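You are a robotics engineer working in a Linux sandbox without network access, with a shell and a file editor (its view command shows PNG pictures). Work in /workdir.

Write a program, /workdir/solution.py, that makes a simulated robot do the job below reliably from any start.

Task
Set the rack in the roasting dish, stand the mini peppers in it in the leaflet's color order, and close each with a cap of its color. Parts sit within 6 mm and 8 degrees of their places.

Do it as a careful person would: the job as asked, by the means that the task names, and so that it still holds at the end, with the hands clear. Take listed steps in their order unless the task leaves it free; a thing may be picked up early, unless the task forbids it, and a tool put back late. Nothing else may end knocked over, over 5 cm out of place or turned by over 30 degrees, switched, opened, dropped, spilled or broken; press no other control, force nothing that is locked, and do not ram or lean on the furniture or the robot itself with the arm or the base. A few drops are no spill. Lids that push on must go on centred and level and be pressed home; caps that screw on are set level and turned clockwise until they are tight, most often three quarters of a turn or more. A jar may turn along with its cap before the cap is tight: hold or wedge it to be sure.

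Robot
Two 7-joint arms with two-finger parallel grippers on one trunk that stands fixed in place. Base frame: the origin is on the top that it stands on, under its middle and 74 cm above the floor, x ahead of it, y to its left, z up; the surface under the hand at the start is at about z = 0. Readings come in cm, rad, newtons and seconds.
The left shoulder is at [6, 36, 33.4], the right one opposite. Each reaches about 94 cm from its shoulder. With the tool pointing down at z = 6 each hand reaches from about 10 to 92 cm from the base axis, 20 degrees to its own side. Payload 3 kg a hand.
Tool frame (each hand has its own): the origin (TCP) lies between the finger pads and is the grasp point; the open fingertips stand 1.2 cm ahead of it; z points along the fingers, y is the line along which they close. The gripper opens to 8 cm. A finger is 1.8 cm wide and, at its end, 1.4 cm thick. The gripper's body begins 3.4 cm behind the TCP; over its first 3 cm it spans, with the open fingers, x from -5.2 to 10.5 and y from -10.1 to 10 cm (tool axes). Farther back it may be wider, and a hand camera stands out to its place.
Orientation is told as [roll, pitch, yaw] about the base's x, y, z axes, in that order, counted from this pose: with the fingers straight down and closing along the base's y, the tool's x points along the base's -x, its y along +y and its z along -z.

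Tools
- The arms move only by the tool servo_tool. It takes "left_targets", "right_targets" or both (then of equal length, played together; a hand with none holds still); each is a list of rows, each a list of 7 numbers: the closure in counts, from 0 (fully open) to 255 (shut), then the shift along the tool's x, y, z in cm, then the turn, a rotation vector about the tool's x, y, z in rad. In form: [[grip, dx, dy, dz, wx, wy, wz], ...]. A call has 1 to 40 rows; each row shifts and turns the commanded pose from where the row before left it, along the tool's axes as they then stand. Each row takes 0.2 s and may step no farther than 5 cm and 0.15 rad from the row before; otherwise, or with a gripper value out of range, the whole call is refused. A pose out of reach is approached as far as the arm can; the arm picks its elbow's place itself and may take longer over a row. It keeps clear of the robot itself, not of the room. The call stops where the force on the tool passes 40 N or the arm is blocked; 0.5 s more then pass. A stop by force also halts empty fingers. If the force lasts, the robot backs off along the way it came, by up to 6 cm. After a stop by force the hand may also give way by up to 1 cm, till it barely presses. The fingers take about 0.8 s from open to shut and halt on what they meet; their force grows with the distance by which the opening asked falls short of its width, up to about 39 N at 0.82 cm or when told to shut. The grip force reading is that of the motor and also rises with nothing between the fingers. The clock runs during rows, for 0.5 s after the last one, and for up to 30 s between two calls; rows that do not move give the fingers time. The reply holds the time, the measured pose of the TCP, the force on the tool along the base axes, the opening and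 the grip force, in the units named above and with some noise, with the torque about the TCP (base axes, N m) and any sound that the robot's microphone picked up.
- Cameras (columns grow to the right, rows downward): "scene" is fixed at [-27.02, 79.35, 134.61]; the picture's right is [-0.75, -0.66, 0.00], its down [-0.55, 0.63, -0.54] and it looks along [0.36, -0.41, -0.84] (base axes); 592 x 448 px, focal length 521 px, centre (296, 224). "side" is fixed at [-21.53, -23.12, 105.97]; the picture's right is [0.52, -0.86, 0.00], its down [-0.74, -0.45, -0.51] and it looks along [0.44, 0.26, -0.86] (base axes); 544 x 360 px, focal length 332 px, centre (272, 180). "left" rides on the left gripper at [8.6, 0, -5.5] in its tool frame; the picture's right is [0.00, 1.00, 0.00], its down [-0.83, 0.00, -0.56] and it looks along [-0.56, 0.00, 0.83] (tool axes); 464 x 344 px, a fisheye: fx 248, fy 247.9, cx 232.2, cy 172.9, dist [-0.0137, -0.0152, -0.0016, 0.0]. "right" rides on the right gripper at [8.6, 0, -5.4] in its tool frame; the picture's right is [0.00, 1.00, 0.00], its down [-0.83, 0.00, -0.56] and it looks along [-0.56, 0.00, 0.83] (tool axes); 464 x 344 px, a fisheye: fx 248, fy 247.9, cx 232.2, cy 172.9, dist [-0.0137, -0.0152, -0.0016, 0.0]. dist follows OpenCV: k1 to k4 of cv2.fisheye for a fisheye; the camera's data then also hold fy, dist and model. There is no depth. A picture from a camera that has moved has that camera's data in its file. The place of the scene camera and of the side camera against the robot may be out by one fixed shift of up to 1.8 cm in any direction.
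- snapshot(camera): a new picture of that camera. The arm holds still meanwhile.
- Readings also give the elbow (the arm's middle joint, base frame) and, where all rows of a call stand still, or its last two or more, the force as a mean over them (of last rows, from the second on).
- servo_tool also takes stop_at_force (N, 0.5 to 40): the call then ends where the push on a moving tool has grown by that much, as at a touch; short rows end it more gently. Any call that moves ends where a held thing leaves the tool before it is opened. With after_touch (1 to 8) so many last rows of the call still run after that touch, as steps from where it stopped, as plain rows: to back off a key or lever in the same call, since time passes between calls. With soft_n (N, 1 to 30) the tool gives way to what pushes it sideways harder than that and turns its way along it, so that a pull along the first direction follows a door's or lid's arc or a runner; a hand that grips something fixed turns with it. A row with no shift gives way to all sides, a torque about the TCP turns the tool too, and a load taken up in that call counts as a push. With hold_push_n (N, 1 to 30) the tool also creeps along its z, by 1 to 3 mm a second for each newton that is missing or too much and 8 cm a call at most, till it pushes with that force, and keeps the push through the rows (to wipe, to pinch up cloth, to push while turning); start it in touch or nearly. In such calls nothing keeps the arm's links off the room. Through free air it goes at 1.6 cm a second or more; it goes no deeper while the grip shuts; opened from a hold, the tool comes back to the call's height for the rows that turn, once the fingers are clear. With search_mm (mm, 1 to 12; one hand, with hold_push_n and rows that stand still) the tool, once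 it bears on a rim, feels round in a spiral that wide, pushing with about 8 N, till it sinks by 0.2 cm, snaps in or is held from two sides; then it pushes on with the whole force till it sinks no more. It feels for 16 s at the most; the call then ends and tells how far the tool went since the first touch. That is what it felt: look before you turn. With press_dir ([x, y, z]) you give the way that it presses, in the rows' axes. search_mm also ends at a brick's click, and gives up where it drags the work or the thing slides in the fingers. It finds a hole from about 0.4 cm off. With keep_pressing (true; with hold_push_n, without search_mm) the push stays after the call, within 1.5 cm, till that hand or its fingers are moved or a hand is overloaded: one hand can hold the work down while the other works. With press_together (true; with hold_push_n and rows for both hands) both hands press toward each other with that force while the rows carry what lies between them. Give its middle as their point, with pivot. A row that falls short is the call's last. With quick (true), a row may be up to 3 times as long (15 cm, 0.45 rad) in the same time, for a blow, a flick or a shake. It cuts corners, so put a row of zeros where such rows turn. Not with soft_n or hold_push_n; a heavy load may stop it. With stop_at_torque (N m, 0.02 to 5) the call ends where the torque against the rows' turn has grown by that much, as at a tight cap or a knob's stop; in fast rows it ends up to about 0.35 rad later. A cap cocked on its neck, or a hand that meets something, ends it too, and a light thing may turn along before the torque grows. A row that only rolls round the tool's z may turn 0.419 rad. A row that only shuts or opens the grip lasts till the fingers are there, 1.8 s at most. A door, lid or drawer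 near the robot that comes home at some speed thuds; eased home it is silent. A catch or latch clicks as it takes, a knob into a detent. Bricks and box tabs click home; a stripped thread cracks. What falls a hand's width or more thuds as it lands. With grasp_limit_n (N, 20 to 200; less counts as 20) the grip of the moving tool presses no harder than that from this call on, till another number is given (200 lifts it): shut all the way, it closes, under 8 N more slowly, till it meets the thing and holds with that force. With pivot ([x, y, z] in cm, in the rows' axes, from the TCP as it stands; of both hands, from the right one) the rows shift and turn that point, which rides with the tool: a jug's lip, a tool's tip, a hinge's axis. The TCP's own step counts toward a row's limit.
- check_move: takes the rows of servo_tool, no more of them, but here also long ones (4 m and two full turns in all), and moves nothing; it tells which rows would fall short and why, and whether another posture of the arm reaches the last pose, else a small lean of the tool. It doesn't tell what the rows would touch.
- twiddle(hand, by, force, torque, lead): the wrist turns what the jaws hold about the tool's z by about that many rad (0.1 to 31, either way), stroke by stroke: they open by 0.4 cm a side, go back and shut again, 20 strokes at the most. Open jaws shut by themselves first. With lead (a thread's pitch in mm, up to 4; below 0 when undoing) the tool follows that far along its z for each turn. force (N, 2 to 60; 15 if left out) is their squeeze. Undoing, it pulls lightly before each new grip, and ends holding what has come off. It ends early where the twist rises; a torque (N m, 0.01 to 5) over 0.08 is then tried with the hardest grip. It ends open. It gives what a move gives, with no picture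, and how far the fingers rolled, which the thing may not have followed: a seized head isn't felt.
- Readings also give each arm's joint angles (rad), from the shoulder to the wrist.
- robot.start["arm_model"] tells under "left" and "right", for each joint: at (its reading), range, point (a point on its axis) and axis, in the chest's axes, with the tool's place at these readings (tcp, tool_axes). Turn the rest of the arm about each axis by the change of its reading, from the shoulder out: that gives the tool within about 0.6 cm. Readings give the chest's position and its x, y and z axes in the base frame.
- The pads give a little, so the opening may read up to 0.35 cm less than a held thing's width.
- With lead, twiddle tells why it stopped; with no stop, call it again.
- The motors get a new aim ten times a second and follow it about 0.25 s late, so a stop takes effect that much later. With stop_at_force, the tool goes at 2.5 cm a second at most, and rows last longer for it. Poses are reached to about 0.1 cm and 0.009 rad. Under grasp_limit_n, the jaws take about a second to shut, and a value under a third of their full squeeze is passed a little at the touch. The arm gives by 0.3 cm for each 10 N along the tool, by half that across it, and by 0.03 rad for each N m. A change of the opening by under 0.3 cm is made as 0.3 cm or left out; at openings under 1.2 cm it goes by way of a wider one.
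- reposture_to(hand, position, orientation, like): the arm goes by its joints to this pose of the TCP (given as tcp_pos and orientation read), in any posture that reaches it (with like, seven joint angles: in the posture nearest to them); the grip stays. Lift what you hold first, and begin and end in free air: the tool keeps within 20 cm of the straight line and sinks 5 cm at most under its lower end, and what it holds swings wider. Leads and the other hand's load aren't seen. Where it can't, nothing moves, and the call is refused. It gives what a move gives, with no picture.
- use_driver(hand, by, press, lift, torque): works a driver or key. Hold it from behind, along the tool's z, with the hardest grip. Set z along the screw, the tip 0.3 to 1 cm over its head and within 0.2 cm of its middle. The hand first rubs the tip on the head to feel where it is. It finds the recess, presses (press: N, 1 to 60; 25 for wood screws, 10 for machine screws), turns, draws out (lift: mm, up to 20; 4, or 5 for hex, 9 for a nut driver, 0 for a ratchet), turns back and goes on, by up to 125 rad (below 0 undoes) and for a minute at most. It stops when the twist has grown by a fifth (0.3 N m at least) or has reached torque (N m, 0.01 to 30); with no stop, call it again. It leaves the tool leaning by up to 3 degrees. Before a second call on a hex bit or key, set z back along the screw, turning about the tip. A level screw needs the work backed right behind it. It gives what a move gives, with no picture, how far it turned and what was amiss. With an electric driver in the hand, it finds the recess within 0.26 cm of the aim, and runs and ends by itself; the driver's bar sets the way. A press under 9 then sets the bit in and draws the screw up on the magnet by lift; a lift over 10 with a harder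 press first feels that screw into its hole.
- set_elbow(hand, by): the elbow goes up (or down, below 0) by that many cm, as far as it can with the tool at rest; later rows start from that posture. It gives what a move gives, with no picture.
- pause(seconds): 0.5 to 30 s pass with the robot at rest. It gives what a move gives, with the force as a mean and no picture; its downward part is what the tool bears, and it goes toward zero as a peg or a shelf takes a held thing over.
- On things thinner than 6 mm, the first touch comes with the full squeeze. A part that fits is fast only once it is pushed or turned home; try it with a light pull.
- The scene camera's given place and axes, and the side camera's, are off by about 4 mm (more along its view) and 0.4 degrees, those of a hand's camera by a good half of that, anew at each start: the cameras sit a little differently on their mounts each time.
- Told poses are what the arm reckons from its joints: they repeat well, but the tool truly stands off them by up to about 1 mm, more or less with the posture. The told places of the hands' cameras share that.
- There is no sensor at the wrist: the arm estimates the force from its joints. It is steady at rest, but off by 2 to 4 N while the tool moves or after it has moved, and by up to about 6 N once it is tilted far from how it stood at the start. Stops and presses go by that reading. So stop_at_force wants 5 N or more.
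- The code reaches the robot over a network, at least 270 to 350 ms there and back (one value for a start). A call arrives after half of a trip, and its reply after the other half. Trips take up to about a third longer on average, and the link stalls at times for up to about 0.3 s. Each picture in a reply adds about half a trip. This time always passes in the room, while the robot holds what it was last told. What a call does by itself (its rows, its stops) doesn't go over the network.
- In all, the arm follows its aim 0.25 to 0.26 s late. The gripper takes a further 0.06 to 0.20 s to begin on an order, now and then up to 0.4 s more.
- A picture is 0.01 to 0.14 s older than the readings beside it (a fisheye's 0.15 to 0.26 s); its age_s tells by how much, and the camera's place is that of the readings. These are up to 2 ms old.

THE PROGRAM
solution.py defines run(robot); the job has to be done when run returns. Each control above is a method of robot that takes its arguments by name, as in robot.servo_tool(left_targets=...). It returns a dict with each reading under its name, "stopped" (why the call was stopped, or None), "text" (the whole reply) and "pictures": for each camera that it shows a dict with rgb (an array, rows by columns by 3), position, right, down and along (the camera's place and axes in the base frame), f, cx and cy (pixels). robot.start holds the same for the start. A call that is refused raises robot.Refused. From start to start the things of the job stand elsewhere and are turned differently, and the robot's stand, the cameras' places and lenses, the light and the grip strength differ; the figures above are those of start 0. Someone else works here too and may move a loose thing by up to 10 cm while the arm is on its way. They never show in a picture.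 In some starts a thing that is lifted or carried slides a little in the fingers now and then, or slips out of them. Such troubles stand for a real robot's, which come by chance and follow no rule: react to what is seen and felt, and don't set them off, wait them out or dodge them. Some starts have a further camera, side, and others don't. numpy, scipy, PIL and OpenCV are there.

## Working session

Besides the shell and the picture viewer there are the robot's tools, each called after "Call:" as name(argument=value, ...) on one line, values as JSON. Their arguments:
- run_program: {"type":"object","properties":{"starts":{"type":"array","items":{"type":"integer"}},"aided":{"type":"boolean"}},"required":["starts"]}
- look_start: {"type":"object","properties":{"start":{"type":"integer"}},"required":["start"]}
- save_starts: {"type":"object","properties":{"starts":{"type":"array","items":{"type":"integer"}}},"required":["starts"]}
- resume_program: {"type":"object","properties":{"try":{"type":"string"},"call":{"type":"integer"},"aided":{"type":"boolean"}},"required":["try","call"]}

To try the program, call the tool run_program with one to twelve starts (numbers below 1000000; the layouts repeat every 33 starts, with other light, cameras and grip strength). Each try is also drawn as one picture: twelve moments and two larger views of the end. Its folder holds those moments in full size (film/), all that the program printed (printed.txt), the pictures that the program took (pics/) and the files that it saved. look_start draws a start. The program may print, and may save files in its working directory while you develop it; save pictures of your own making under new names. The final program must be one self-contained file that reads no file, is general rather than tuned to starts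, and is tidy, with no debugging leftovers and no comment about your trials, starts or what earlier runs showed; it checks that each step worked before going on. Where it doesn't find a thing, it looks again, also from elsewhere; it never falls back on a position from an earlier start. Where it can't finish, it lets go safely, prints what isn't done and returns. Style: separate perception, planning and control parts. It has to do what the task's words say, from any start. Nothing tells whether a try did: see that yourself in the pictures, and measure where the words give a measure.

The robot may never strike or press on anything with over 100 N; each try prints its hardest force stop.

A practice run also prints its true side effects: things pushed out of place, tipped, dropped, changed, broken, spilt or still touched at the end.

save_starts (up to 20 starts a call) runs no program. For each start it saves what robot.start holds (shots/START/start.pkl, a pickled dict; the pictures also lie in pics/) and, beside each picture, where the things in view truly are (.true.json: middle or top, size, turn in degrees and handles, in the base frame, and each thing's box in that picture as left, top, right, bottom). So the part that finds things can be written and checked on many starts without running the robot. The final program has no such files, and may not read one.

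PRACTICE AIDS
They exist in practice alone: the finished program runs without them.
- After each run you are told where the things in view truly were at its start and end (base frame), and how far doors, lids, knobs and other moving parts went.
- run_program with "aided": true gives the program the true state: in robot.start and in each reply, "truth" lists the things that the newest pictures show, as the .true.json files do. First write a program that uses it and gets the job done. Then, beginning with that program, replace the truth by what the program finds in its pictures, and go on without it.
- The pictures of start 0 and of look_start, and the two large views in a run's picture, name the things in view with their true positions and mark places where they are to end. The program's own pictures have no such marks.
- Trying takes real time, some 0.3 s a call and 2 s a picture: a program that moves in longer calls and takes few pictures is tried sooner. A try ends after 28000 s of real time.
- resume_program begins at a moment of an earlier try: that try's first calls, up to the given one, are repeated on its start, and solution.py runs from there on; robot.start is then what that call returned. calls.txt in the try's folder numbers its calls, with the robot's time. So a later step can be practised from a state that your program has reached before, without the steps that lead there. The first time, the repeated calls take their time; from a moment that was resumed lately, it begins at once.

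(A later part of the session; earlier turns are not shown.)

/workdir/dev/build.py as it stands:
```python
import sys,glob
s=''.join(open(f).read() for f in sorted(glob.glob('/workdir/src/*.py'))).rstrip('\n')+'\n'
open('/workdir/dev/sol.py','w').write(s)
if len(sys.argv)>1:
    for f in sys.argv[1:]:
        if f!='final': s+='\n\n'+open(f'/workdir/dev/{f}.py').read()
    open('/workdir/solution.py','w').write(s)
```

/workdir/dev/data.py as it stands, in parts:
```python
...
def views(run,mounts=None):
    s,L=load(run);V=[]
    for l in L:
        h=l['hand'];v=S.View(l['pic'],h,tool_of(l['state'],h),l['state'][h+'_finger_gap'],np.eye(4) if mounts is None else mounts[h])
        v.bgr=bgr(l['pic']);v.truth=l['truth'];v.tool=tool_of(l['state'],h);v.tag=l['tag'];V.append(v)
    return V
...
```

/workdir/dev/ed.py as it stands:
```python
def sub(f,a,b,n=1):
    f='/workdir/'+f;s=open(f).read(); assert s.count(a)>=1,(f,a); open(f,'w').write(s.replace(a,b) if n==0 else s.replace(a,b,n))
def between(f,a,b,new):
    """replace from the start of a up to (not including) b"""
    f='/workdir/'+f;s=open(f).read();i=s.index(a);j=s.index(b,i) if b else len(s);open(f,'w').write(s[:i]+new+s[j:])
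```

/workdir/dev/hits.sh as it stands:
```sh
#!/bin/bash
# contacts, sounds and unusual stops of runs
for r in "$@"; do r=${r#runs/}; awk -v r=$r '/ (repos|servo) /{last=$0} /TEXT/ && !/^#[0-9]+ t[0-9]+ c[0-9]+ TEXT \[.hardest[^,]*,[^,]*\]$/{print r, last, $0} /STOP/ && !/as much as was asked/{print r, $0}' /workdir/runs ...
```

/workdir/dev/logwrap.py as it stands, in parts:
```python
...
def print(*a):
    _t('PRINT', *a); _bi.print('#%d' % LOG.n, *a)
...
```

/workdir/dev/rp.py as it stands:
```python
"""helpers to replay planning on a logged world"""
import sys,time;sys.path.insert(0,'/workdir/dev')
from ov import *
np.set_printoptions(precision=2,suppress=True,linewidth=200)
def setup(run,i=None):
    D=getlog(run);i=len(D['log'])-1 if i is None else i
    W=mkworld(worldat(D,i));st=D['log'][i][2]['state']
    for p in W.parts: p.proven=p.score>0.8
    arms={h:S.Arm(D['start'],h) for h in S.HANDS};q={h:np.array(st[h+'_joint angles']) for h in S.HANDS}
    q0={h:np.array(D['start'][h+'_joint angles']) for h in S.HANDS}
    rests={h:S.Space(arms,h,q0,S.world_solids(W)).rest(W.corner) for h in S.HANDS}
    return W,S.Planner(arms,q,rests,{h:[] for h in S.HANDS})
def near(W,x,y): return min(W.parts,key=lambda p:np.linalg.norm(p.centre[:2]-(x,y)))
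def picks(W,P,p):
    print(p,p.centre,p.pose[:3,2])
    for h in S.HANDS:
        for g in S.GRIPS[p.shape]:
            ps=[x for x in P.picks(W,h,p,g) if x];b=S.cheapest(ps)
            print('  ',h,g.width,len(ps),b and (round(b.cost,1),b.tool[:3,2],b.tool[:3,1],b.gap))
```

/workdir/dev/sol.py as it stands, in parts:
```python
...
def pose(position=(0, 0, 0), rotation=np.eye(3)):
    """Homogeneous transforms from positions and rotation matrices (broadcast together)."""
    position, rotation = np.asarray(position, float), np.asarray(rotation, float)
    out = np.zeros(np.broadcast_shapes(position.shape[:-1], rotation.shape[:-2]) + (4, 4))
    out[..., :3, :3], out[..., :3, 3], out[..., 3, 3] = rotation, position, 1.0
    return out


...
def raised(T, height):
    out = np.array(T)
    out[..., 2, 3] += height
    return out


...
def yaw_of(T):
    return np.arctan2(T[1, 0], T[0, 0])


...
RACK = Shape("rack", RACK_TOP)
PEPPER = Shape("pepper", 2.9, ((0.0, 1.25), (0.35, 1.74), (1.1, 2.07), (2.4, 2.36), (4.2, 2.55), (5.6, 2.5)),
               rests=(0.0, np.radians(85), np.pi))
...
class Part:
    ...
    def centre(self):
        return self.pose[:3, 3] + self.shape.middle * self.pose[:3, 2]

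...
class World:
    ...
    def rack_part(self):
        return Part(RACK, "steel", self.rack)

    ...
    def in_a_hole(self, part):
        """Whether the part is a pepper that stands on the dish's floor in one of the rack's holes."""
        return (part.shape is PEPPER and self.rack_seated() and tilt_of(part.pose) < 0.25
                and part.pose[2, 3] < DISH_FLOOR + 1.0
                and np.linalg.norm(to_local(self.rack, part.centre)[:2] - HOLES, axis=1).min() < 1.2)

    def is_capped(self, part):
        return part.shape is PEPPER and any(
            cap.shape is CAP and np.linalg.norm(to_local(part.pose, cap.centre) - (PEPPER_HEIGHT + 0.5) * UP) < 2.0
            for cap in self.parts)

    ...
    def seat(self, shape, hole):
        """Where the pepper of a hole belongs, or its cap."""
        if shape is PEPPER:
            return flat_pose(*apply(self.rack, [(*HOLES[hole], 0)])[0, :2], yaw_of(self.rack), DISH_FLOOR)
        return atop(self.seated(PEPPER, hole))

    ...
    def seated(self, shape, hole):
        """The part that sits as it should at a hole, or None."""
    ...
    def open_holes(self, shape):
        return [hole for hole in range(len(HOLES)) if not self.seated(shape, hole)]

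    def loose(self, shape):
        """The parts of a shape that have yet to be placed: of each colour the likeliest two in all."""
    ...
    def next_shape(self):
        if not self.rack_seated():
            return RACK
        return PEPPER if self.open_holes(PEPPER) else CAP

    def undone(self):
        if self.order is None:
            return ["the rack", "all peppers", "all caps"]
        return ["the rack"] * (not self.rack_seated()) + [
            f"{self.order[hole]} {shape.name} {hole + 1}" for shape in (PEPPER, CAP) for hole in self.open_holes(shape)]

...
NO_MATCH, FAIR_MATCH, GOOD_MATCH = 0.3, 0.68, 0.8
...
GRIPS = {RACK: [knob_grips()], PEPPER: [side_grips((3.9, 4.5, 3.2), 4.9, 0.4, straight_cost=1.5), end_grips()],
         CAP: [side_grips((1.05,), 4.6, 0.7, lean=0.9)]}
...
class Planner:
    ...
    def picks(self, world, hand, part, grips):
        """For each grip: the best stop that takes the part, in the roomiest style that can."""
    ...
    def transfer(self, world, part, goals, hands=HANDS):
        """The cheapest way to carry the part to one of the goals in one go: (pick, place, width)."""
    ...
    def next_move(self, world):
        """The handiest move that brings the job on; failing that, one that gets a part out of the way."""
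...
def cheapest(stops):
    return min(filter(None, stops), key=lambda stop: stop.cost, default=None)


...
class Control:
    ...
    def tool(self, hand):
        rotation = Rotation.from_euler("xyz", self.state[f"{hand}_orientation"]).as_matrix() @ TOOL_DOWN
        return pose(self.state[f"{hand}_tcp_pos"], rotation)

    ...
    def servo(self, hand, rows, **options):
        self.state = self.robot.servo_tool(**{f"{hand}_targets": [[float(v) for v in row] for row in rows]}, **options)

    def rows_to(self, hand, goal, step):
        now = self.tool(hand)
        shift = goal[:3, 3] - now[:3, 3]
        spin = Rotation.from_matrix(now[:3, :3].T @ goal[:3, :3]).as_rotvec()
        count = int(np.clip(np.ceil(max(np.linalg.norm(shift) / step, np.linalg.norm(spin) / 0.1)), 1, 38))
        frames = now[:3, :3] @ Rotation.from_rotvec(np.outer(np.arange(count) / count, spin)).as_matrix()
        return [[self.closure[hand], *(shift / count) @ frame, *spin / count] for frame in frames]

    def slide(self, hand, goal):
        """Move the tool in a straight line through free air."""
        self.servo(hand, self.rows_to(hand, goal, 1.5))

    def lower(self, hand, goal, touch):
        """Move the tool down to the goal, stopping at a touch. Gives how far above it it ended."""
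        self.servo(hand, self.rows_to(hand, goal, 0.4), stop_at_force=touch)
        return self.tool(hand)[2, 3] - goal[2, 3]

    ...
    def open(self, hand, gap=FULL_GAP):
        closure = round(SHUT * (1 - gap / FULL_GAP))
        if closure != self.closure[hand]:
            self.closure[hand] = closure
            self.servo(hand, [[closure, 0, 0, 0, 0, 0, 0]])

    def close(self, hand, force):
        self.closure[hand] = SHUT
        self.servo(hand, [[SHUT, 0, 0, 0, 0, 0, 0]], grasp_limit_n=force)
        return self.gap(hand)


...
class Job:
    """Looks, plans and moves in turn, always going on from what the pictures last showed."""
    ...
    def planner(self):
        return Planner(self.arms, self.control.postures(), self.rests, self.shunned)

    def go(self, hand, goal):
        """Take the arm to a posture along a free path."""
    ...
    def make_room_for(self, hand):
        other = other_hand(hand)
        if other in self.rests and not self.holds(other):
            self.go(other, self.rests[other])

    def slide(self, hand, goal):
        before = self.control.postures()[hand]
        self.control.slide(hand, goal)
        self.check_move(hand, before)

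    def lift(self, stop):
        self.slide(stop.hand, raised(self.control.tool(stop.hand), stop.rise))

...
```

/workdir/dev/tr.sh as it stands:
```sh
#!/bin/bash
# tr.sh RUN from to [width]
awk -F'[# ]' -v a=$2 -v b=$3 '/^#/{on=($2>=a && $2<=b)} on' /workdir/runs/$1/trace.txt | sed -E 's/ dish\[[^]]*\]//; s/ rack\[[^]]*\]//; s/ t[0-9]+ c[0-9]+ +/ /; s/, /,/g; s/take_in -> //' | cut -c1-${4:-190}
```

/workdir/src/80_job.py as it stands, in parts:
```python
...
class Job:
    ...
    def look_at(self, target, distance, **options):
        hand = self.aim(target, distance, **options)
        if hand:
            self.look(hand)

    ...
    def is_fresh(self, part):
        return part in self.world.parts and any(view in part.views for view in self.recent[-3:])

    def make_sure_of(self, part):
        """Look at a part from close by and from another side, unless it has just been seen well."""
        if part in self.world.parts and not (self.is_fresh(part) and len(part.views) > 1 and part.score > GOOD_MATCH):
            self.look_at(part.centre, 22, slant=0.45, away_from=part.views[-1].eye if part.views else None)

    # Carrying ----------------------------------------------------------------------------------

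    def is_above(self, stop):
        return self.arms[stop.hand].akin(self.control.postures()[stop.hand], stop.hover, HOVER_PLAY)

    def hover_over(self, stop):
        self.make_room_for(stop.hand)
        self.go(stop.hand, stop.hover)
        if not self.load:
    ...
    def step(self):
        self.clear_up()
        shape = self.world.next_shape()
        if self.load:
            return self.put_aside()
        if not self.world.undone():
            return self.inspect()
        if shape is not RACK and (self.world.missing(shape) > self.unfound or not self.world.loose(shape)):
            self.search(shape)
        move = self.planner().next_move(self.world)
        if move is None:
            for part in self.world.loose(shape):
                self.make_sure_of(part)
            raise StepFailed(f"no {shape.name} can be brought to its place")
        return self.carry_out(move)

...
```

```bash
cd /workdir && bash dev/hits.sh runs/026*; for r in 83 116 149; do grep -h "take red pepper\|release red pepper" runs/026_start$r/trace.txt | cut -c1-200| sed 's/, /,/g'; echo; done; bash dev/tr.sh 026_start116 191 222 150;  bash dev/tr.sh 026_start83 118 128 150
```

```text
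026_start116 #204 repos right [45.33,-19.33,10.7] dq[-0.0,0.1,-0.0,-0.1,-0.4,0.3,-0.3] STOP stopped (right hand): the held thing left the tool
#149 t279 c34 take red pepper c[38.03,-30.95,2.47] tilt85 s0.93 v3 | right tcp[39.7,-31.7,2.9] z[-0.53,0.24,-0.82] cost0.8 | right tcp[31.7,30.9,5.2] z[-0.5,0.58,-0.64] cost4.6
#160 t307 c35 release red pepper c[31.32,31.3,3.22] tilt0 s0.94 v1
#221 t440 c53 take red pepper c[66.36,-26.01,2.4] tilt85 s0.91 v3 | right tcp[65.8,-25.6,2.8] z[0.85,-0.17,-0.51] cost9.8 | right tcp[47.8,-20.0,3.3] z[0.09,0.0,-1.0] cost2.6
#231 t464 c53 release red pepper c[47.98,-20.04,2.73] tilt85 s0.94 v1
#244 t487 c57 take red pepper c[51.38,-20.49,2.5] tilt86 s0.92 v3 | right tcp[51.7,-20.5,2.9] z[-0.11,0.0,-0.99] cost1.9 | right tcp[47.9,-20.3,3.6] z[0.46,0.79,-0.41] cost4.5
#254 t512 c57 release red pepper c[48.11,-19.93,3.13] tilt14 s0.96 v1
#261 t524 c61 take red pepper c[47.88,-20.79,3.03] tilt4 s0.94 v2 | right tcp[47.9,-20.8,4.4] z[0.03,0.13,-0.99] cost0.5 | right tcp[21.3,7.6,4.7] z[-0.11,0.13,-0.98] cost1.7
#270 t546 c62 release red pepper c[21.18,7.7,3.33] tilt0 s0.97 v1

#123 t230 c29 take red pepper c[38.0,-30.69,2.52] tilt85 s0.90 v3 | right tcp[39.7,-31.4,3.0] z[-0.52,0.22,-0.82] cost0.7 | right tcp[31.5,31.1,5.2] z[-0.33,0.69,-0.64] cost4.6
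#135 t258 c30 release red pepper c[31.26,31.36,3.29] tilt0 s0.93 v1
#197 t390 c48 take red pepper c[66.22,-25.71,2.37] tilt83 s0.95 v3 | right tcp[65.7,-25.3,2.8] z[0.77,-0.18,-0.62] cost9.8 | right tcp[47.8,-20.1,3.3] z[0.09,0.13,-0.99] cost2.6
#213 t422 c54 take red pepper c[45.73,-16.31,2.67] tilt87 s0.88 v3 | right tcp[46.1,-15.4,3.1] z[0.02,0.04,-1.0] cost0.2 | right tcp[33.0,-14.0,4.0] z[0.09,0.0,-1.0] cost1.7
#229 t456 c55 release red pepper c[32.09,-13.97,3.53] tilt85 s0.95 v1
#240 t477 c57 take red pepper c[33.52,-14.05,3.48] tilt85 s0.95 v2 | left tcp[34.8,-14.1,3.9] z[-0.58,0.01,-0.82] cost2.4 | left tcp[21.0,7.7,4.6] z[0.25,0.72,-0.64] cost3.2
#249 t498 c57 release red pepper c[20.96,7.9,3.21] tilt0 s0.97 v1

#123 t239 c28 take red pepper c[38.12,-30.89,2.45] tilt85 s0.89 v3 | right tcp[39.8,-31.6,2.9] z[-0.53,0.23,-0.82] cost0.7 | right tcp[31.7,31.0,5.2] z[-0.51,0.58,-0.64] cost4.6
#134 t267 c30 release red pepper c[31.48,31.32,3.2] tilt0 s0.95 v1
#194 t401 c48 take red pepper c[66.5,-25.98,2.37] tilt85 s0.97 v3 | right tcp[66.1,-25.7,3.0] z[0.6,-0.09,-0.79] cost10.9 | right tcp[47.8,-19.9,3.3] z[0.09,-0.13,-0.99] cost1.9
#203 t421 c49 release red pepper c[48.02,-19.91,2.56] tilt85 s0.94 v1
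#212 t439 c55 take red pepper c[49.75,-20.15,2.54] tilt86 s0.91 v2 | right tcp[50.8,-20.2,3.0] z[-0.1,0.01,-1.0] cost2.9 | right tcp[48.0,-20.1,4.3] z[0.0,0.91,-0.41] cost4.0
#222 t463 c56 release red pepper c[48.02,-19.91,3.17] tilt14 s0.93 v1
#228 t474 c59 take red pepper c[47.98,-20.56,3.11] tilt3 s0.98 v2 | right tcp[48.1,-20.7,4.5] z[-0.13,0.17,-0.98] cost0.3 | right tcp[21.4,7.7,4.7] z[-0.16,0.06,-0.98] cost1.7
#237 t497 c60 release red pepper c[21.45,7.77,3.49] tilt0 s0.93 v1

#191 repos right [53.34,-30.82,26.58] gap 5.87 F [-1.0,0.2,1.2]   
#192 pic48 8P 8C
#192 PRINT Trying again: no pepper can be brought to its place.
#192 next_move -> red pepper hole None cost 16.2
#193 repos right [41.65,-32.96,11.18] gap 5.87 F [-1.4,-0.6,1.1]   
#194 repos right [54.64,-32.32,9.61] gap 5.87 F [-1.3,0.0,1.9]   
#195 repos right [65.64,-25.34,7.93] gap 5.87 F [-1.4,-0.6,1.7]   
#196 servo right [65.68,-25.33,7.92] gap 7.49 F [-1.0,-0.1,1.8]   
#197 pic49 8P 8C
#197 take red pepper c[66.22,-25.71,2.37] tilt83 s0.95 v3 | right tcp[65.7,-25.3,2.8] z[0.77,-0.18,-0.62] cost9.8 | right tcp[47.8,-20.1,3.3] z[0.09,0
#198 servo right [65.74,-25.39,7.84] gap 7.49 F [-0.8,-0.2,2.1]   
#199 servo right [65.62,-25.33,2.85] gap 7.49 F [-2.0,-0.1,1.4] {'stop_at_force': 8.0}  
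#200 servo right [65.63,-25.34,2.86] gap 4.86 F [-1.9,-0.2,1.4] {'grasp_limit_n': 20}  
#201 servo right [65.58,-25.29,7.85] gap 4.86 F [-1.3,-0.3,1.5]   
#201 plan_place -> right tcp[47.6,-20.2,3.3] z[0.08,0.23,-0.97] cost2.6
#202 repos right [55.52,-24.03,8.79] gap 4.86 F [-0.9,-1.1,1.0]   
#203 repos right [43.89,-23.17,8.69] gap 4.86 F [-1.1,-0.4,-0.3]   
#204 repos right [45.33,-19.33,10.7] gap 3.4 F [-0.4,0.8,0.4]  dq[-0.0,0.1,-0.0,-0.1,-0.4,0.3,-0.3] STOP stopped (right hand): the held thing left the
#205 servo right [45.32,-19.32,10.69] gap 7.96 F [-0.4,0.2,1.1]   
#205 PRINT Trying again: the red pepper slipped out of the fingers.
#205 search 
#206 repos right [46.82,-19.51,25.82] gap 7.96 F [-0.1,-0.2,0.5]   
#207 pic50 8P 8C
#208 repos right [46.74,-18.83,20.91] gap 7.96 F [-1.7,0.2,0.6]   
#209 repos right [45.54,-17.21,16.88] gap 7.96 F [-0.5,-1.2,1.5]   
#210 pic51 8P 8C
#210 next_move -> red pepper hole None cost 3.2
#211 repos right [46.08,-15.4,12.08] gap 7.96 F [-1.7,0.0,1.1]   
#212 servo right [46.08,-15.42,12.09] gap 7.47 F [-1.8,0.4,0.8]   
#213 pic52 8P 8C
#213 take red pepper c[45.73,-16.31,2.67] tilt87 s0.88 v3 | right tcp[46.1,-15.4,3.1] z[0.02,0.04,-1.0] cost0.2 | right tcp[33.0,-14.0,4.0] z[0.09,0.0
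#214 servo right [46.01,-15.35,9.11] gap 7.47 F [-2.0,-1.1,0.8]   
#215 servo right [46.12,-15.45,3.08] gap 7.47 F [-0.3,1.4,1.1] {'stop_at_force': 8.0}  
#216 servo right [46.11,-15.43,3.08] gap 4.9 F [-0.4,1.4,1.3] {'grasp_limit_n': 20}  
#217 servo right [46.1,-15.48,12.1] gap 4.85 F [-0.7,-0.2,0.7]   
#217 plan_place -> right tcp[32.9,-14.0,3.9] z[0.09,0.0,-1.0] cost1.7
#218 repos right [39.98,-14.86,12.86] gap 4.85 F [-0.6,-1.6,-0.4]  dq[-0.2,-0.0,0.2,0.0,0.0,0.0,-0.0] 
#219 repos right [32.94,-14.06,12.92] gap 4.85 F [-0.4,0.1,0.0]   
#220 pic53 7P 8C LOAD red pepper c[31.94,-13.94,11.75] tilt108 s0.93 v1 intool[3.76,0.03,-0.07]
#220 plan_place -> right tcp[32.5,-14.1,5.0] z[0.47,-0.01,-0.88] cost4.7
#221 repos right [31.08,-11.0,10.26] gap 4.85 F [-0.6,0.2,0.8]  dq[-0.2,-0.0,0.2,0.0,0.0,-0.0,-0.0] 
#222 repos right [26.97,-10.66,8.02] gap 4.85 F [-1.0,0.4,-0.6]   
#118 REFUSED reposture_to right [20.0,-36.1,14.8] [2.05,0.82,-1.78,2.93,0.6,1.51,-0.62] it found no way there; nothing moved
#119 repos right [24.08,-19.7,13.16] gap 6.02 F [-1.4,1.6,-0.8]   
#120 REFUSED reposture_to right [20.0,-36.1,14.8] [2.05,0.82,-1.78,2.93,0.6,1.51,-0.62] it found no way there; nothing moved
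#121 repos right [31.95,-29.33,14.05] gap 6.02 F [-0.5,2.1,-0.9]   
#122 REFUSED reposture_to right [20.0,-36.1,14.8] [2.05,0.82,-1.78,2.93,0.6,1.51,-0.62] it found no way there; nothing moved
#123 repos right [25.0,-34.27,15.39] gap 6.02 F [-0.2,0.8,0.5]   
#124 REFUSED reposture_to right [20.0,-36.1,14.8] [2.05,0.82,-1.78,2.93,0.6,1.51,-0.62] it found no way there; nothing moved
#124 PRINT Trying again: the right arm found no free way.
#124 next_move -> yellow pepper hole 2 cost 8.1
#125 repos right [30.11,-30.43,15.62] gap 6.02 F [-0.4,0.6,0.3]   
#126 repos right [41.97,-40.79,43.48] gap 6.02 F [0.6,1.3,0.8]   
#127 repos left [45.49,-12.04,42.66] gap 2.96 F [-1.7,-1.2,-0.2]   
#128 repos left [43.61,-20.77,18.02] gap 2.96 F [-1.2,-0.7,-0.8]   
```

```bash
cd /workdir && cat > dev/x.py <<'EOF'
from ed import *
f='src/80_job.py'
between(f,"    def make_sure_of(self, part):","    # Carrying",'''    def look_closely_at(self, part):
        self.look_at(part.centre, 22, slant=0.45, away_from=part.views[-1].eye if part.views else None)

    def make_sure_of(self, part):
        """Look at a part from close by and from another side, unless it has just been seen well."""
        if part in self.world.parts and not (self.is_fresh(part) and len(part.views) > 1 and part.score > GOOD_MATCH):
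            self.look_closely_at(part)

''')
sub(f,"""            for part in self.world.loose(shape):
                self.make_sure_of(part)
""","""            for part in self.world.loose(shape):
                self.look_closely_at(part)
""")
EOF
cd dev && python3 x.py && cd .. && ls runs/026_start83 && cat src/25_things.py && sed -n 1,95p src/35_eyes.py
```

```text
calls.txt
film
film.png
log.pkl
pics
printed.txt
solution.py
trace.txt
# ----------------------------------------------------------------------------------------------
# Perception: dish, rack, boards, leaflet and walls
# ----------------------------------------------------------------------------------------------

ON_TABLE = springs((30, 30, 1e-3), (1e-4, 1e-4, 1.0))


@dataclass(frozen=True, eq=False)
class Outline:
    """Edges of a rigid thing. Each row has a point, the way along the edge and the way out."""
    edges: np.ndarray
    signal: str             # the map that is higher inside the edges, if any
    walled: bool = False    # whether walls go down from the edges and blur those that face the camera

    def at(self, T):
        """The edges' points and the ways along and out of them, for any array of poses."""
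        along, out = (self.edges[:, column] @ np.swapaxes(T[..., :3, :3], -1, -2) for column in (1, 2))
        return apply(T, self.edges[:, 0]), along, out


def side(start, end, out, spacing=1.0):
    start, end = np.array(start, float), np.array(end, float)
    points = np.linspace(start, end, int(np.linalg.norm(end - start) / spacing) + 1)
    return np.stack(np.broadcast_arrays(points, unit(end - start), np.array(out, float)), 1)


def rectangle(half, z, corner=1.0):
    x, y = half
    return np.concatenate([edge for s in (1, -1) for edge in (
        side((corner - x, s * y, z), (x - corner, s * y, z), (0, s, 0)),
        side((s * x, corner - y, z), (s * x, y - corner, z), (s, 0, 0)))])


def hole_edges():
    ring = circle(16)
    return np.concatenate([np.stack([(x, y, RACK_TOP) + HOLE_RADIUS * ring, np.cross(UP, ring), -ring], 1)
                           for x, y in HOLES])


def on_sheet(across, up):
    """Leaflet-frame points of the sheet, so far to the left of its middle and up from its foot."""
    return np.stack(np.broadcast_arrays(up * np.sin(SHEET_LEAN), across, up * np.cos(SHEET_LEAN)), -1)


def sheet_edges():
    half = SHEET_WIDTH / 2
    return np.concatenate([side(on_sheet(1 - half, 0), on_sheet(half - 1, 0), -on_sheet(0, 1))]
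                          + [side(on_sheet(s * half, 1), on_sheet(s * half, 16), (0, s, 0)) for s in (1, -1)])


DISH_EDGES = Outline(rectangle(DISH_HALF, DISH_RIM, 1.5), "pale", walled=True)
DISH_ENDS = Outline(np.concatenate([side((x, 0.6 * y, DISH_RIM), (x, y, DISH_RIM), (np.sign(x), 0, 0), spacing=0.25)
                                    for x, y in grid((-DISH_HALF[0], DISH_HALF[0]), (-8.0, 8.0))]), "pale")
RACK_EDGES = Outline(np.concatenate([rectangle(RACK_HALF, RACK_TOP), hole_edges()]), "pale")
RACK_EDGES_ANYWHERE, RACK_EDGES_IN_DISH = Outline(RACK_EDGES.edges, None), Outline(hole_edges(), None)
BOARD_EDGES = [Outline(rectangle(half, BOARD_TOP), "light", walled=True) for half in BOARD_HALVES]
SHEET_EDGES = Outline(sheet_edges(), "pale")
WALL_EDGES = Outline(np.concatenate([side((0, 2, 0), (0, 45, 0), (1, 0, 0)),
                                     side((-2, 0, 0), (-45, 0, 0), (0, -1, 0))]), "warm")


def outline_edges(outline, view, T, reach, covered):
    points, along, out = outline.at(T)
    sight = unit(points - view.eye)
    normals = unit(np.cross(along, sight))
    normals *= np.sign(dot(normals, out))[:, None]
    pixels = view.project(points[:, None] + normals[:, None] * np.array([-1, 0, 1])[:, None] * (reach + 0.2))
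    free = ~lookup(covered, pixels, outside=1).any(-1) & (sight[:, 2] < -0.45) & ~view.screened(points)
    if outline.walled:
        free &= dot(out, sight) * points[:, 2] > -0.15
    if free.sum() < 8:
        return None

    def contrast(spots):
        change = np.linalg.norm([falls(channel, spots) for channel in view.rgb], axis=0)
        level = lookup(view.rgb[1], spots).mean(-1, keepdims=True) + 10
        if outline.signal is None:
            return change / level
        return change / level * ramp(gaussian_filter1d(falls(view.maps[outline.signal], spots), 3.0), -0.02, 0.06)

    return find_edges(view, points[free], normals[free], reach, contrast)


def cover(view):
    """Where the gripper or something colourful hides what lies behind."""
    return view.blind | view.carried | view.crowded | (view.colours[DULL] < 0.5)


def gather_outline(outline, views, T, reach):
    found = [outline_edges(outline, view, T, reach, cover(view)) for view in views]
    return [edges for edges in found if edges is not None]


def refine_outline(outline, views, T, stiffness=ON_TABLE, reaches=(1.5, 1.0, 0.6, 0.4, 0.3)):
    return fit_pose(T, partial(gather_outline, outline, views), lambda _: T, stiffness, reaches)


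def tally(outline, views, T, clarity=0.0):
    """At how many of the outline's points the pictures have an edge, and how many are in sight."""
    found = gather_outline(outline, views, T, 0.6)
    return (sum(np.sum((np.abs(edges.offsets) < 0.3) & (edges.clarity > clarity)) for edges in found),
            sum(len(edges.points) for edges in found))


def support(outline, views, T):
    hits, in_sight = tally(outline, views, T)
    return hits / (in_sight + 15)


def contrasts(outline, view, spots, margin):
    """For each spot (x, y, yaw): the mean contrast across the outline's edges, at most 1."""
    coarse = replace(outline, edges=outline.edges[::3])
    signal = np.where(cover(view), np.nan, cv2.GaussianBlur(view.maps[outline.signal], (0, 0), 1.5))
    scores = []
    for chunk in np.array_split(spots, len(spots) // 2000 + 1):
        points, _, out = coarse.at(flat_pose(*chunk.T))
        inside, outside = (lookup(signal, view.project(points + way * margin * out), np.nan) for way in (-1, 1))
        scores.append(np.mean(np.nan_to_num(np.clip((inside - outside) / 0.4, -1, 1)), -1))
    return np.concatenate(scores)


def locate(outline, views, spots, taken=()):
    """The best pose on the table among and between the spots, clear of the poses taken; and its support."""
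    for T in taken:
        spots = spots[np.linalg.norm(spots[:, :2] - T[:2, 3], axis=1) > 14.0]
    between = grid(np.arange(-1.5, 1.6, 0.75), np.arange(-1.5, 1.6, 0.75), np.radians(np.arange(-5, 5.1, 2.5)))
    found = []
    for view in views:
        middles = apply(flat_pose(*spots.T), [outline.edges[:, 0].mean(0)])[:, 0]
        near = spots[np.linalg.norm(view.project(middles) - view.centre, axis=1) < 0.7 * view.focal[0]]
        for spot in near[np.argsort(-contrasts(outline, view, near, 1.6))[:6]] if len(near) else ():
            spot = spot + between[np.argmax(contrasts(outline, view, spot + between, 0.7))]
            found.append(refine_outline(outline, views, flat_pose(*spot)))
    if not found:
        return None, 0.0
    spots = np.array([(*T[:2, 3], yaw_of(T)) for T in found])
    shares = np.array([support(outline, views, T) for T in found])
    best = np.argmax(shares + np.mean([contrasts(outline, view, spots, 0.7) for view in views], 0))
    return found[best], shares[best]


def dish_merit(views, dish):
    """The support of a pose of the dish, plus the contrast at its ends beside the handles."""
    spot = np.array([(*dish[:2, 3], yaw_of(dish))])
    return support(DISH_EDGES, views, dish) + np.mean([contrasts(DISH_ENDS, view, spot, 0.7) for view in views])


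def best_lengthwise(views, dish):
    """The dish here or a handle's length along, as a handle and the floor's edge look much like its ends."""
    shifted = [refine_outline(DISH_EDGES, views, dish @ pose((shift, 0, 0)), reaches=(1.0, 0.6, 0.4, 0.3))
               for shift in (-2.6, 2.6)]
    return max([dish, *shifted], key=partial(dish_merit, views))


def read_order(view, leaflet):
    """The colour of each hole in the leaflet's drawing from above, or None if it isn't clear."""
    middles = grid(np.arange(-17, 17, 0.2), np.arange(2, 22, 0.2))
    dots = HOLES * PLAN_SCALE * (-1, 1)
    gaps = np.vstack([dots + (1.2, 0), dots - (1.2, 0), dots * (1, 0)])
    ring = 0.4 * circle(8)[:, :2]

    def pixels(spots):
        return view.project(on_sheet(spots[..., 0], spots[..., 1]) @ leaflet[:3, :3].T + leaflet[:3, 3])

    vivid = (1 - view.colours[DULL]) * (1 - view.blind)
    in_dots = lookup(vivid, pixels(middles[:, None, None] + dots[:, None] + ring)).mean(-1)
    score = (in_dots.mean(1) + in_dots.min(1)) / 2 - lookup(vivid, pixels(middles[:, None] + gaps)).mean(1)
    if score.max() < 0.5:
        return None
    middle = middles[score > score.max() - 0.05].mean(0)
    u, v = (lookup(channel, pixels(middle + dots[:, None] + ring), order=1).mean(-1) for channel in view.chroma)
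    by_hue = np.argsort(np.arctan2(v, u))
    if np.diff(np.arctan2(v, u)[by_hue])[1::2].min() < 0.1:
        return None
    return [COLOURS[rank // 2] for rank in np.argsort(by_hue)]


def calibrate(views, things):
    """Find how one camera sits on its mount, from views of things with (outline, pose) on the table."""
    poses, mount = [T for _, T in things], np.eye(4)
    stiffness = block_diag(springs((0.3, 0.3, 0.3), (0.005, 0.005, 0.005)), *[ON_TABLE] * len(things))
    for reach in (1.0, 0.7, 0.5, 0.4, 0.3, 0.3):
        rows, found = [], []
        for slot, ((outline, _), T) in enumerate(zip(things, poses), 1):
            for edges in gather_outline(outline, views, T, reach):
                block = np.zeros((len(edges.points), len(things) + 1, 6))
                block[:, 0] = -edges.levers(edges.view.eye) @ np.kron(np.eye(2), edges.view.told[:3, :3])
                block[:, slot] = edges.levers(T[:3, 3])
                rows.append(block.reshape(len(block), -1))
                found.append(edges)
        pull = np.r_[difference(np.eye(4), mount), np.zeros(6 * len(things))]
        step = least_squares(np.vstack(rows), np.concatenate([e.offsets for e in found]),
                             np.concatenate([e.weights for e in found]), stiffness, pull, reach).reshape(-1, 6)
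        mount, poses = nudged(mount, step[0]), [nudged(T, change) for T, change in zip(poses, step[1:])]
        for view in views:
            view.frame = view.told @ mount
    return mount, poses


# ----------------------------------------------------------------------------------------------
# Perception: keeping the world up to date
# ----------------------------------------------------------------------------------------------

FAIR_SUPPORT, GOOD_SUPPORT = 0.4, 0.5
STAYS_PUT = springs((0.2, 0.2, 1e-3), (1e-4, 1e-4, 0.015))
ANYHOW = springs((5.0, 5.0, 2.0), (0.15, 0.15, 0.3))


def table_spots(yaws):
    return grid(np.arange(10, 72, 2), np.arange(-64, 92, 2), np.radians(yaws))


def find_furnishings(world, views):
    """Look for whichever of rack, dish, boards, leaflet and walls is still unknown."""
    def find(outline, spots, taken=()):
        T, share = locate(outline, views, spots, [T for T in taken if T is not None])
        return T if share > FAIR_SUPPORT else None

    any_way = table_spots(np.arange(-180, 0, 7.5))
    if world.rack is None:
        world.rack = find(RACK_EDGES, any_way)
    if world.dish is None:
        world.dish = find(DISH_EDGES, any_way, [world.rack])
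    for half, outline in zip(BOARD_HALVES, BOARD_EDGES):
        if half not in dict(world.boards):
            board = find(outline, any_way, [world.rack, world.dish, *dict(world.boards).values()])
            world.boards += [] if board is None else [(half, board)]
    corner = find(WALL_EDGES, grid(np.arange(56, 100, 2), np.arange(-90, -40, 2), [0]))
    if corner is not None:
        world.corner = corner[:2, 3]
    if world.leaflet is None:
        spots = table_spots(np.arange(-45, 46, 7.5))
        world.leaflet = find(SHEET_EDGES, spots[(spots[:, 0] > 26) & (spots[:, 0] < world.corner[0] - 10)])


def sighting(outline, view, T, enough):
    """The pose as a new picture sharpens it, and whether the picture confirms it (None: can't tell)."""
    distance = np.linalg.norm(T[:3, 3] - view.eye)
    if distance > 48.0 or tally(outline, [view], T)[1] < 25:
        return T, None
    sharper = refine_outline(outline, [view], T, STAYS_PUT, (0.6, 0.4, 0.3))
    hits, in_sight = tally(outline, [view], sharper, clarity=0.5)
    if hits < enough * in_sight:
        return T, False if distance < 40.0 else None
    return sharper if distance < 40.0 else T, True


def update_furnishings(world, view):
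    """Sharpen dish and rack by a picture, or doubt them. Gives whether it shows the dish unmoved."""
    mark(view, view.crowded, world, world.parts)
    seated, verdicts = world.rack_seated(), {}
    if world.rack is not None:
        rack, verdicts["rack"] = sighting(RACK_EDGES_IN_DISH if seated else RACK_EDGES_ANYWHERE, view, world.rack, 0.8)
        if seated:
            world.dish = rack @ np.linalg.inv(world.rack) @ world.dish
        world.rack = rack
    world.dish, verdicts["dish"] = sighting(DISH_EDGES, view, world.dish, 0.55)
    if seated and verdicts["rack"]:
        return True
    world.doubts |= {name for name, verdict in verdicts.items() if verdict is False}
    return bool(verdicts["dish"])


def spots_round(T):
    shifts = np.arange(-12, 13, 1.5)
    return grid(shifts, shifts, np.radians(np.arange(-30, 31, 6))) + (*T[:2, 3], yaw_of(T))


def shift_between(T, other):
    """About how far the ends of a long thing lie apart at two poses."""
    return np.linalg.norm(difference(T, other) * (1, 1, 1, 15, 15, 15))


def find_dish_again(world, view):
    """Find the dish near its last place; what is in it has gone along. Gives whether it had stayed."""
    view.crowded[:] = 0
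    stayed = refine_outline(DISH_EDGES, [view], world.dish, STAYS_PUT, (0.6, 0.4, 0.3))
    dish, _ = locate(DISH_EDGES, [view], spots_round(world.dish))
    dish = best_lengthwise([view], stayed if dish is None else dish)
    if dish_merit([view], dish) < dish_merit([view], stayed) + 0.15:
        dish = stayed
    if support(DISH_EDGES, [view], dish) < FAIR_SUPPORT:
        return False
    moved, move = shift_between(dish, world.dish) > 0.6, dish @ np.linalg.inv(world.dish)
    if moved:
        world.rack = move @ world.rack if world.rack_seated() else world.rack
        for part in filter(world.in_dish, world.parts):
            part.pose, part.views = move @ part.pose, []
    world.dish = dish
    return not moved


def find_rack_again(world, view):
    """Find the rack near its last place, be it on something. Gives whether it had stayed."""
```

```bash
cd /workdir && cat > dev/drag.py <<'EOF'
_step0 = Job.step
_when = {14: (1.0, 6.0), 6: (-3.0, -5.0)}
def _step(self):
    n = len(self.world.undone())
    if n in _when and not self.load:
        dx, dy = _when.pop(n); c = self.control; P = self.planner(); w = self.world
        grips = GRIPS[RACK][0] if n > 8 else None
        if grips:
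            stop = cheapest(P.picks(w, "left", w.rack_part(), grips))
        else:
            pep = max((p for p in w.parts if w.in_a_hole(p) and not w.is_capped(p)), key=lambda p: -abs(p.centre[1] - w.dish[1, 3]))
            stop = cheapest(P.picks(w, "left", pep, GRIPS[PEPPER][0]))
        self.make_room_for("left"); self.go("left", stop.hover); c.open("left", stop.gap)
        c.lower("left", stop.tool, 8); c.close("left", 40)
        c.servo("left", c.rows_to("left", pose((dx, dy, 0)) @ c.tool("left"), 0.4))
        c.open("left", stop.gap); self.lift(stop)
        bak = self.world.parts; self.world.parts = []
        c.slide("left", raised(c.tool("left"), 8)); self.world.parts = bak
        print("DRAGGED")
    return _step0(self)
Job.step = _step
EOF
python3 dev/build.py drag logwrap
```

```text
(no output)
```

Call:
run_program(starts=[35,39], aided=true)

```text
start 35: the program ran to its end; ended at 960 s after 468 calls; force stops 0; side effects: mini2 broken; picture: runs/027_start35/film.png
truly, at the start (base frame, cm): cream roasting dish middle [31.3, 24.8, 1.7], turned -89.0 degrees; steel pepper rack middle [28.4, 65.9, 2.5], turned -90.0 degrees; red mini pepper middle [15.9, -18.1, 2.8], turned -175.0 degrees; red pepper cap middle [53.8, 59.4, 2.9], turned -87.0 degrees; yellow mini pepper middle [34.4, -1.9, 3.8], turned -97.0 degrees; yellow pepper cap middle [46.3, 51.3, 2.9], turned -47.0 degrees; green mini pepper middle [31.7, -32.2, 3.8], turned -70.0 degrees; green pepper cap middle [48.9, 75.8, 2.9], turned -85.0 degrees; orange mini pepper middle [24.4, -16.3, 3.8], turned 10.0 degrees; orange pepper cap middle [56.9, 70.0, 2.9], turned -90.0 degrees; orange mini pepper middle [34.0, -13.8, 3.8], turned 9.0 degrees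; orange pepper cap middle [54.2, 51.7, 2.9], turned 73.0 degrees; green mini pepper middle [23.1, -5.0, 3.8], turned 20.0 degrees; green pepper cap middle [45.9, 59.1, 2.9], turned 113.0 degrees; yellow mini pepper middle [22.6, -40.8, 2.3], turned 175.0 degrees; yellow pepper cap middle [58.7, 78.1, 2.3], turned 62.0 degrees
truly, at the end (base frame, cm): cream roasting dish middle [30.4, 27.2, 1.7], turned -93.0 degrees; steel pepper rack middle [30.3, 27.1, 2.9], turned -93.0 degrees; red mini pepper middle [35.2, 38.8, 3.2], turned -132.0 degrees; red pepper cap middle [53.8, 59.4, 2.9], turned -87.0 degrees; yellow mini pepper middle [26.0, 23.3, 3.2], turned -21.0 degrees; yellow pepper cap middle [26.1, 23.5, 7.3], turned 134.0 degrees; green mini pepper middle [34.7, 23.2, 3.2], turned 138.0 degrees; green pepper cap middle [26.5, 31.4, 7.3], turned 124.0 degrees; orange mini pepper middle [26.8, 39.3, 3.2], turned -63.0 degrees; orange pepper cap middle [56.9, 70.0, 2.9], turned -90.0 degrees; orange mini pepper middle [34.1, 15.0, 3.2], turned 71.0 degrees; orange pepper cap middle [54.2, 51.7, 2.9], turned 73.0 degrees; green mini pepper middle [26.3, 31.3, 3.2], turned 20.0 degrees; green pepper cap middle [34.7, 23.2, 7.4], turned 28.0 degrees; yellow mini pepper middle [34.9, 30.9, 3.2], turned -71.0 degrees; yellow pepper cap middle [58.7, 78.1, 2.3], turned 62.0 degrees
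#97 DRAGGED
#233 Trying again: the fingers closed to 0.1 cm on the yellow pepper.
#323 DRAGGED
#323 Trying again: the left arm found no free way.
#342 Trying again: the red cap need not go there after all.
#383 Trying again: the yellow cap need not go there after all.
#413 Trying again: no cap can be brought to its place.
#468 Not in place: orange cap 1, yellow cap 3, red cap 4, orange cap 8.
cpu 132 pics 115 t 959.6

start 39: the program ran to its end; ended at 908 s after 425 calls; force stops 0; side effects: none; picture: runs/027_start39/film.png
truly, at the start (base frame, cm): cream roasting dish middle [31.6, 18.9, 1.7], turned -90.0 degrees; steel pepper rack middle [27.2, 58.8, 2.5], turned -90.0 degrees; red mini pepper middle [15.9, -16.0, 2.8], turned -167.0 degrees; red pepper cap middle [52.6, 56.1, 2.9], turned -87.0 degrees; yellow mini pepper middle [44.1, -17.2, 2.3], turned -93.0 degrees; yellow pepper cap middle [45.1, 47.9, 2.9], turned -47.0 degrees; green mini pepper middle [28.3, -45.7, 2.3], turned -17.0 degrees; green pepper cap middle [42.9, 77.0, 2.4], turned -162.0 degrees; orange mini pepper middle [25.2, -20.6, 3.8], turned -164.0 degrees; orange pepper cap middle [52.2, 63.8, 2.9], turned 33.0 degrees; orange mini pepper middle [44.8, -36.6, 2.3], turned -95.0 degrees; orange pepper cap middle [53.0, 48.3, 2.9], turned 73.0 degrees; green mini pepper middle [15.9, -24.1, 2.8], turned 7.0 degrees; green pepper cap middle [44.7, 55.7, 2.9], turned 113.0 degrees; yellow mini pepper middle [21.1, -38.1, 3.8], turned 46.0 degrees; yellow pepper cap middle [55.3, 75.9, 2.9], turned 76.0 degrees
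truly, at the end (base frame, cm): cream roasting dish middle [29.5, 20.3, 1.7], turned -88.0 degrees; steel pepper rack middle [29.2, 20.0, 2.9], turned -88.0 degrees; red mini pepper middle [25.3, 8.2, 3.2], turned 146.0 degrees; red pepper cap middle [25.4, 8.1, 7.3], turned 172.0 degrees; yellow mini pepper middle [33.6, 24.4, 3.2], turned 170.0 degrees; yellow pepper cap middle [33.7, 24.3, 7.3], turned -100.0 degrees; green mini pepper middle [33.8, 16.4, 3.2], turned -23.0 degrees; green pepper cap middle [24.9, 24.2, 7.3], turned -84.0 degrees; orange mini pepper middle [34.1, 8.4, 3.2], turned -180.0 degrees; orange pepper cap middle [24.8, 32.1, 7.3], turned -41.0 degrees; orange mini pepper middle [24.7, 32.0, 3.2], turned 24.0 degrees; orange pepper cap middle [34.1, 8.4, 7.3], turned -59.0 degrees; green mini pepper middle [24.9, 24.2, 3.2], turned -70.0 degrees; green pepper cap middle [33.8, 16.4, 7.3], turned 84.0 degrees; yellow mini pepper middle [24.8, 15.6, 3.2], turned 31.0 degrees; yellow pepper cap middle [24.7, 15.6, 7.3], turned -63.0 degrees
#78 Trying again: the green pepper is not where it was.
#107 DRAGGED
#153 Trying again: the yellow pepper can't be taken as it lies.
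#224 Trying again: the green pepper can't be taken as it lies.
#312 DRAGGED
#425 The job is done.
cpu 94 pics 89 t 907.4
```

```bash
cd /workdir && grep -v " repos \| servo \|TEXT" runs/027_start35/trace.txt | awk '{n=substr($1,2)+0} (n>=313 && n<=416) || $1 !~ /^#/' | sed -E 's/ t[0-9]+ c[0-9]+ +/ /; s/, /,/g' | cut -c1-150 | tail -75
```

```text
   red pepper c[33.96,-21.65,3.98] tilt2 s0.97 v3
   orange pepper c[24.51,-16.1,3.78] tilt2 s0.99 v3
   orange pepper c[34.2,-13.67,3.92] tilt2 s0.97 v3
   yellow cap c[46.34,51.41,2.28] tilt8 s0.99 v3
   red cap c[45.7,67.06,2.14] tilt1 s0.99 v3
   green cap c[46.12,59.22,2.06] tilt2 s1.00 v3
   orange cap c[57.65,70.5,1.36] tilt2 s0.97 v2
   green cap c[49.11,75.94,2.18] tilt4 s0.99 v3
   red cap c[53.95,59.65,2.08] tilt1 s0.99 v3
   orange cap c[54.34,51.9,2.05] tilt1 s0.99 v3
   yellow cap c[58.55,78.18,1.69] tilt20 s0.97 v3
#315 take_in -> pic74 8P 8C dish[31.99,31.04,-88.96] rack[32.29,31.08,0.4,-88.74]
#323 PRINT DRAGGED
#323 next_move -> red cap hole 4 cost 5.3
#323 PRINT Trying again: the left arm found no free way.
#323 next_move -> red cap hole 4 cost 5.6
#329 take_in -> pic75 8P 8C dish[31.99,31.04,-88.96] rack[32.29,31.08,0.4,-88.74]
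#329 take red cap c[45.69,67.08,2.23] tilt3 s0.99 v3 | left tcp[45.7,67.1,2.8] z[0.34,0.16,-0.93] cost1.5 | left tcp[28.1,18.9,7.1] z[-0.34,0.01,-0.94
#333 plan_place -> left tcp[28.1,18.9,7.1] z[-0.34,0.01,-0.94] cost3.0
#338 clear_up {'dish'}pic76 8P 7C dish[31.99,31.04,-88.96] rack[32.29,31.08,0.4,-88.74] LOAD red cap c[28.13,18.82,15.07] tilt20 s0.94 v1 intool[-0.38
#342 take_in -> pic78 8P 7C dish[30.52,27.39,-93.24] rack[30.81,27.46,0.4,-93.11] LOAD red cap c[30.91,27.72,24.85] tilt16 s0.87 v1 intool[-0.53,0.01,
#342 PRINT Trying again: the red cap need not go there after all.
#342 plan_place -> left tcp[29.6,-5.6,3.1] z[-0.02,-0.04,-1.0] cost2.3
#342 plan_place -> left tcp[29.6,-5.6,3.1] z[-0.02,-0.04,-1.0] cost2.3
#344 take_in -> pic79 8P 7C dish[30.52,27.39,-93.24] rack[30.81,27.46,0.4,-93.11] LOAD red cap c[29.94,-5.88,11.31] tilt10 s0.93 v1 intool[-0.56,0.03,
#344 plan_place -> left tcp[29.8,-5.8,3.0] z[-0.09,0.11,-0.99] cost0.5
#346 release red cap c[30.01,-6.11,2.26] tilt0 s0.93 v1
#349 take_in -> pic80 8P 8C dish[30.52,27.39,-93.24] rack[30.81,27.46,0.4,-93.11]
#349 next_move -> green pepper hole 1 cost 2.9
#352 take_in -> pic81 8P 8C dish[30.55,27.4,-93.29] rack[30.81,27.46,0.4,-93.11]
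#352 take green pepper c[34.07,22.65,3.3] tilt0 s0.87 v2 | left tcp[34.1,22.6,4.7] z[-0.12,0.12,-0.98] cost0.3 | left tcp[34.8,23.1,4.7] z[-0.12,0.13,
#356 plan_place -> left tcp[34.8,23.1,4.7] z[-0.14,0.1,-0.98] cost0.3
#358 take_in -> pic82 7P 8C dish[30.58,27.39,-93.26] rack[30.81,27.46,0.4,-93.11] LOAD green pepper c[34.82,23.15,12.23] tilt1 s0.89 v1 intool[-0.66,-
#358 plan_place -> left tcp[34.8,23.1,4.8] z[-0.12,0.09,-0.99] cost0.3
#360 release green pepper c[34.8,23.23,3.23] tilt0 s0.89 v1
#363 take_in -> pic83 8P 8C dish[30.57,27.4,-93.22] rack[30.81,27.46,0.4,-93.11]
#363 next_move -> red cap hole 4 cost 4.7
#366 take_in -> pic84 8P 8C dish[30.57,27.4,-93.22] rack[30.81,27.46,0.4,-93.11]
#366 take red cap c[30.31,-6.21,1.95] tilt4 s0.98 v3 | left tcp[30.3,-6.2,2.7] z[-0.03,0.59,-0.8] cost1.5 | left tcp[25.6,15.6,7.3] z[-0.12,0.63,-0.77
#370 plan_place -> left tcp[25.6,15.6,7.2] z[-0.12,0.63,-0.77] cost2.4
#372 take_in -> pic85 8P 7C dish[30.5,27.42,-93.57] rack[30.81,27.46,0.4,-93.11] LOAD red cap c[25.68,15.5,15.37] tilt8 s0.93 v1 intool[-1.19,0.01,1.6
#372 plan_place -> left tcp[25.5,15.8,7.3] z[-0.09,0.51,-0.85] cost1.0
#374 release red cap c[25.52,15.66,6.89] tilt0 s0.93 v1
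#377 take_in -> pic86 8P 8C dish[30.5,27.3,-93.46] rack[30.81,27.46,0.4,-93.11]
#377 next_move -> yellow cap hole 5 cost 5.7
#383 take_in -> pic87 8P 8C dish[30.56,27.32,-93.25] rack[30.81,27.46,0.4,-93.11]
#383 PRINT Trying again: the yellow cap need not go there after all.
#383 next_move -> green cap hole 1 cost 5.3
#389 take_in -> pic88 8P 8C dish[30.56,27.32,-93.25] rack[30.81,27.46,0.4,-93.11]
#389 take green cap c[46.09,59.14,2.14] tilt1 s0.99 v3 | left tcp[46.1,59.1,2.8] z[0.29,-0.16,-0.94] cost0.8 | left tcp[34.8,23.2,7.1] z[-0.15,-0.31,-
#393 plan_place -> left tcp[34.8,23.3,7.1] z[-0.15,-0.31,-0.94] cost2.9
#397 take_in -> pic89 8P 7C dish[30.46,27.33,-93.22] rack[30.81,27.46,0.4,-93.11] LOAD green cap c[34.77,23.31,15.3] tilt2 s0.98 v1 intool[0.7,-0.02,1
#397 plan_place -> left tcp[34.8,23.3,7.3] z[-0.17,-0.32,-0.93] cost1.5
#399 release green cap c[34.72,23.2,6.86] tilt0 s0.98 v1
#402 take_in -> pic90 8P 8C dish[30.44,27.31,-93.13] rack[30.81,27.46,0.4,-93.11]
#406 take_in -> pic91 8P 8C dish[30.44,27.31,-93.13] rack[30.81,27.46,0.4,-93.11]
#412 take_in -> pic92 8P 8C dish[30.44,27.31,-93.13] rack[30.81,27.46,0.4,-93.11]
#413 PRINT Trying again: no cap can be brought to its place.
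#415 take_in -> pic93 8P 8C dish[30.44,27.31,-93.13] rack[30.81,27.46,0.4,-93.11]
   orange cap c[56.93,70.13,2.21] tilt4 s0.99 v3
   red cap c[53.9,59.61,2.12] tilt2 s0.99 v3
   orange cap c[54.35,51.86,2.0] tilt1 s0.99 v3
   yellow cap c[58.35,78.18,1.75] tilt21 s0.99 v3
   orange pepper c[26.98,39.54,3.3] tilt0 s0.94 v3
   green pepper c[26.66,31.66,3.3] tilt0 s0.96 v0
   yellow pepper c[26.42,23.78,3.3] tilt0 s0.96 v0
   red pepper c[25.6,15.6,3.3] tilt0 s0.95 v2
   red pepper c[35.4,38.99,3.29] tilt0 s0.95 v3
   orange pepper c[34.11,15.14,3.3] tilt0 s0.94 v3
   yellow pepper c[35.09,30.97,3.29] tilt0 s0.91 v3
   green cap c[26.58,31.51,6.58] tilt0 s1.00 v3
   yellow cap c[26.19,23.58,6.57] tilt1 s0.99 v3
   green pepper c[34.87,23.43,3.3] tilt0 s0.83 v3
   red cap c[25.61,15.75,6.49] tilt2 s0.99 v3
   green cap c[34.72,23.41,6.59] tilt0 s1.00 v1
```

```bash
cd /workdir/dev && export OMP_NUM_THREADS=1 && bash hits.sh runs/027*; cat > q.py <<'EOF'
from rp import *
W,P=setup('027_start35',92)
print(W.next_shape().name,W.open_holes(S.CAP),[str(p) for p in W.loose(S.CAP)],W.corner,W.leaflet[:3,3],np.degrees(S.yaw_of(W.leaflet)))
for p in W.loose(S.CAP): picks(W,P,p)
m=P.next_move(W);print(m and (m.transfer.part,m.hole,m.transfer.cost))
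for h in range(8): print(h,W.order[h],W.seated(S.PEPPER,h),W.seat(S.PEPPER,h)[:2,3])
EOF
python3 q.py
```

```text
cap [0, 2, 3, 7] ['red cap', 'orange cap', 'orange cap', 'yellow cap'] [ 55.74 -54.01] [46.25 16.07 -0.  ] -4.7904090957856775
red cap [53.9  59.61  2.12] [-0.01  0.03  1.  ]
   left 4.6 0 None
   right 4.6 0 None
orange cap [54.36 51.87  2.  ] [ 0.01 -0.01  1.  ]
   left 4.6 0 None
   right 4.6 0 None
orange cap [56.93 70.13  2.21] [-0.05 -0.04  1.  ]
   left 4.6 0 None
   right 4.6 0 None
yellow cap [58.51 78.2   1.68] [ 0.35 -0.01  0.94]
   left 4.6 0 None
   right 4.6 0 None
None
0 orange orange pepper [34.45 15.25]
1 green green pepper [34.88 23.24]
2 yellow yellow pepper [35.32 31.22]
3 red red pepper [35.75 39.21]
4 red red pepper [25.86 15.71]
5 yellow yellow pepper [26.3 23.7]
6 green green pepper [26.73 31.69]
7 orange orange pepper [27.17 39.68]
```

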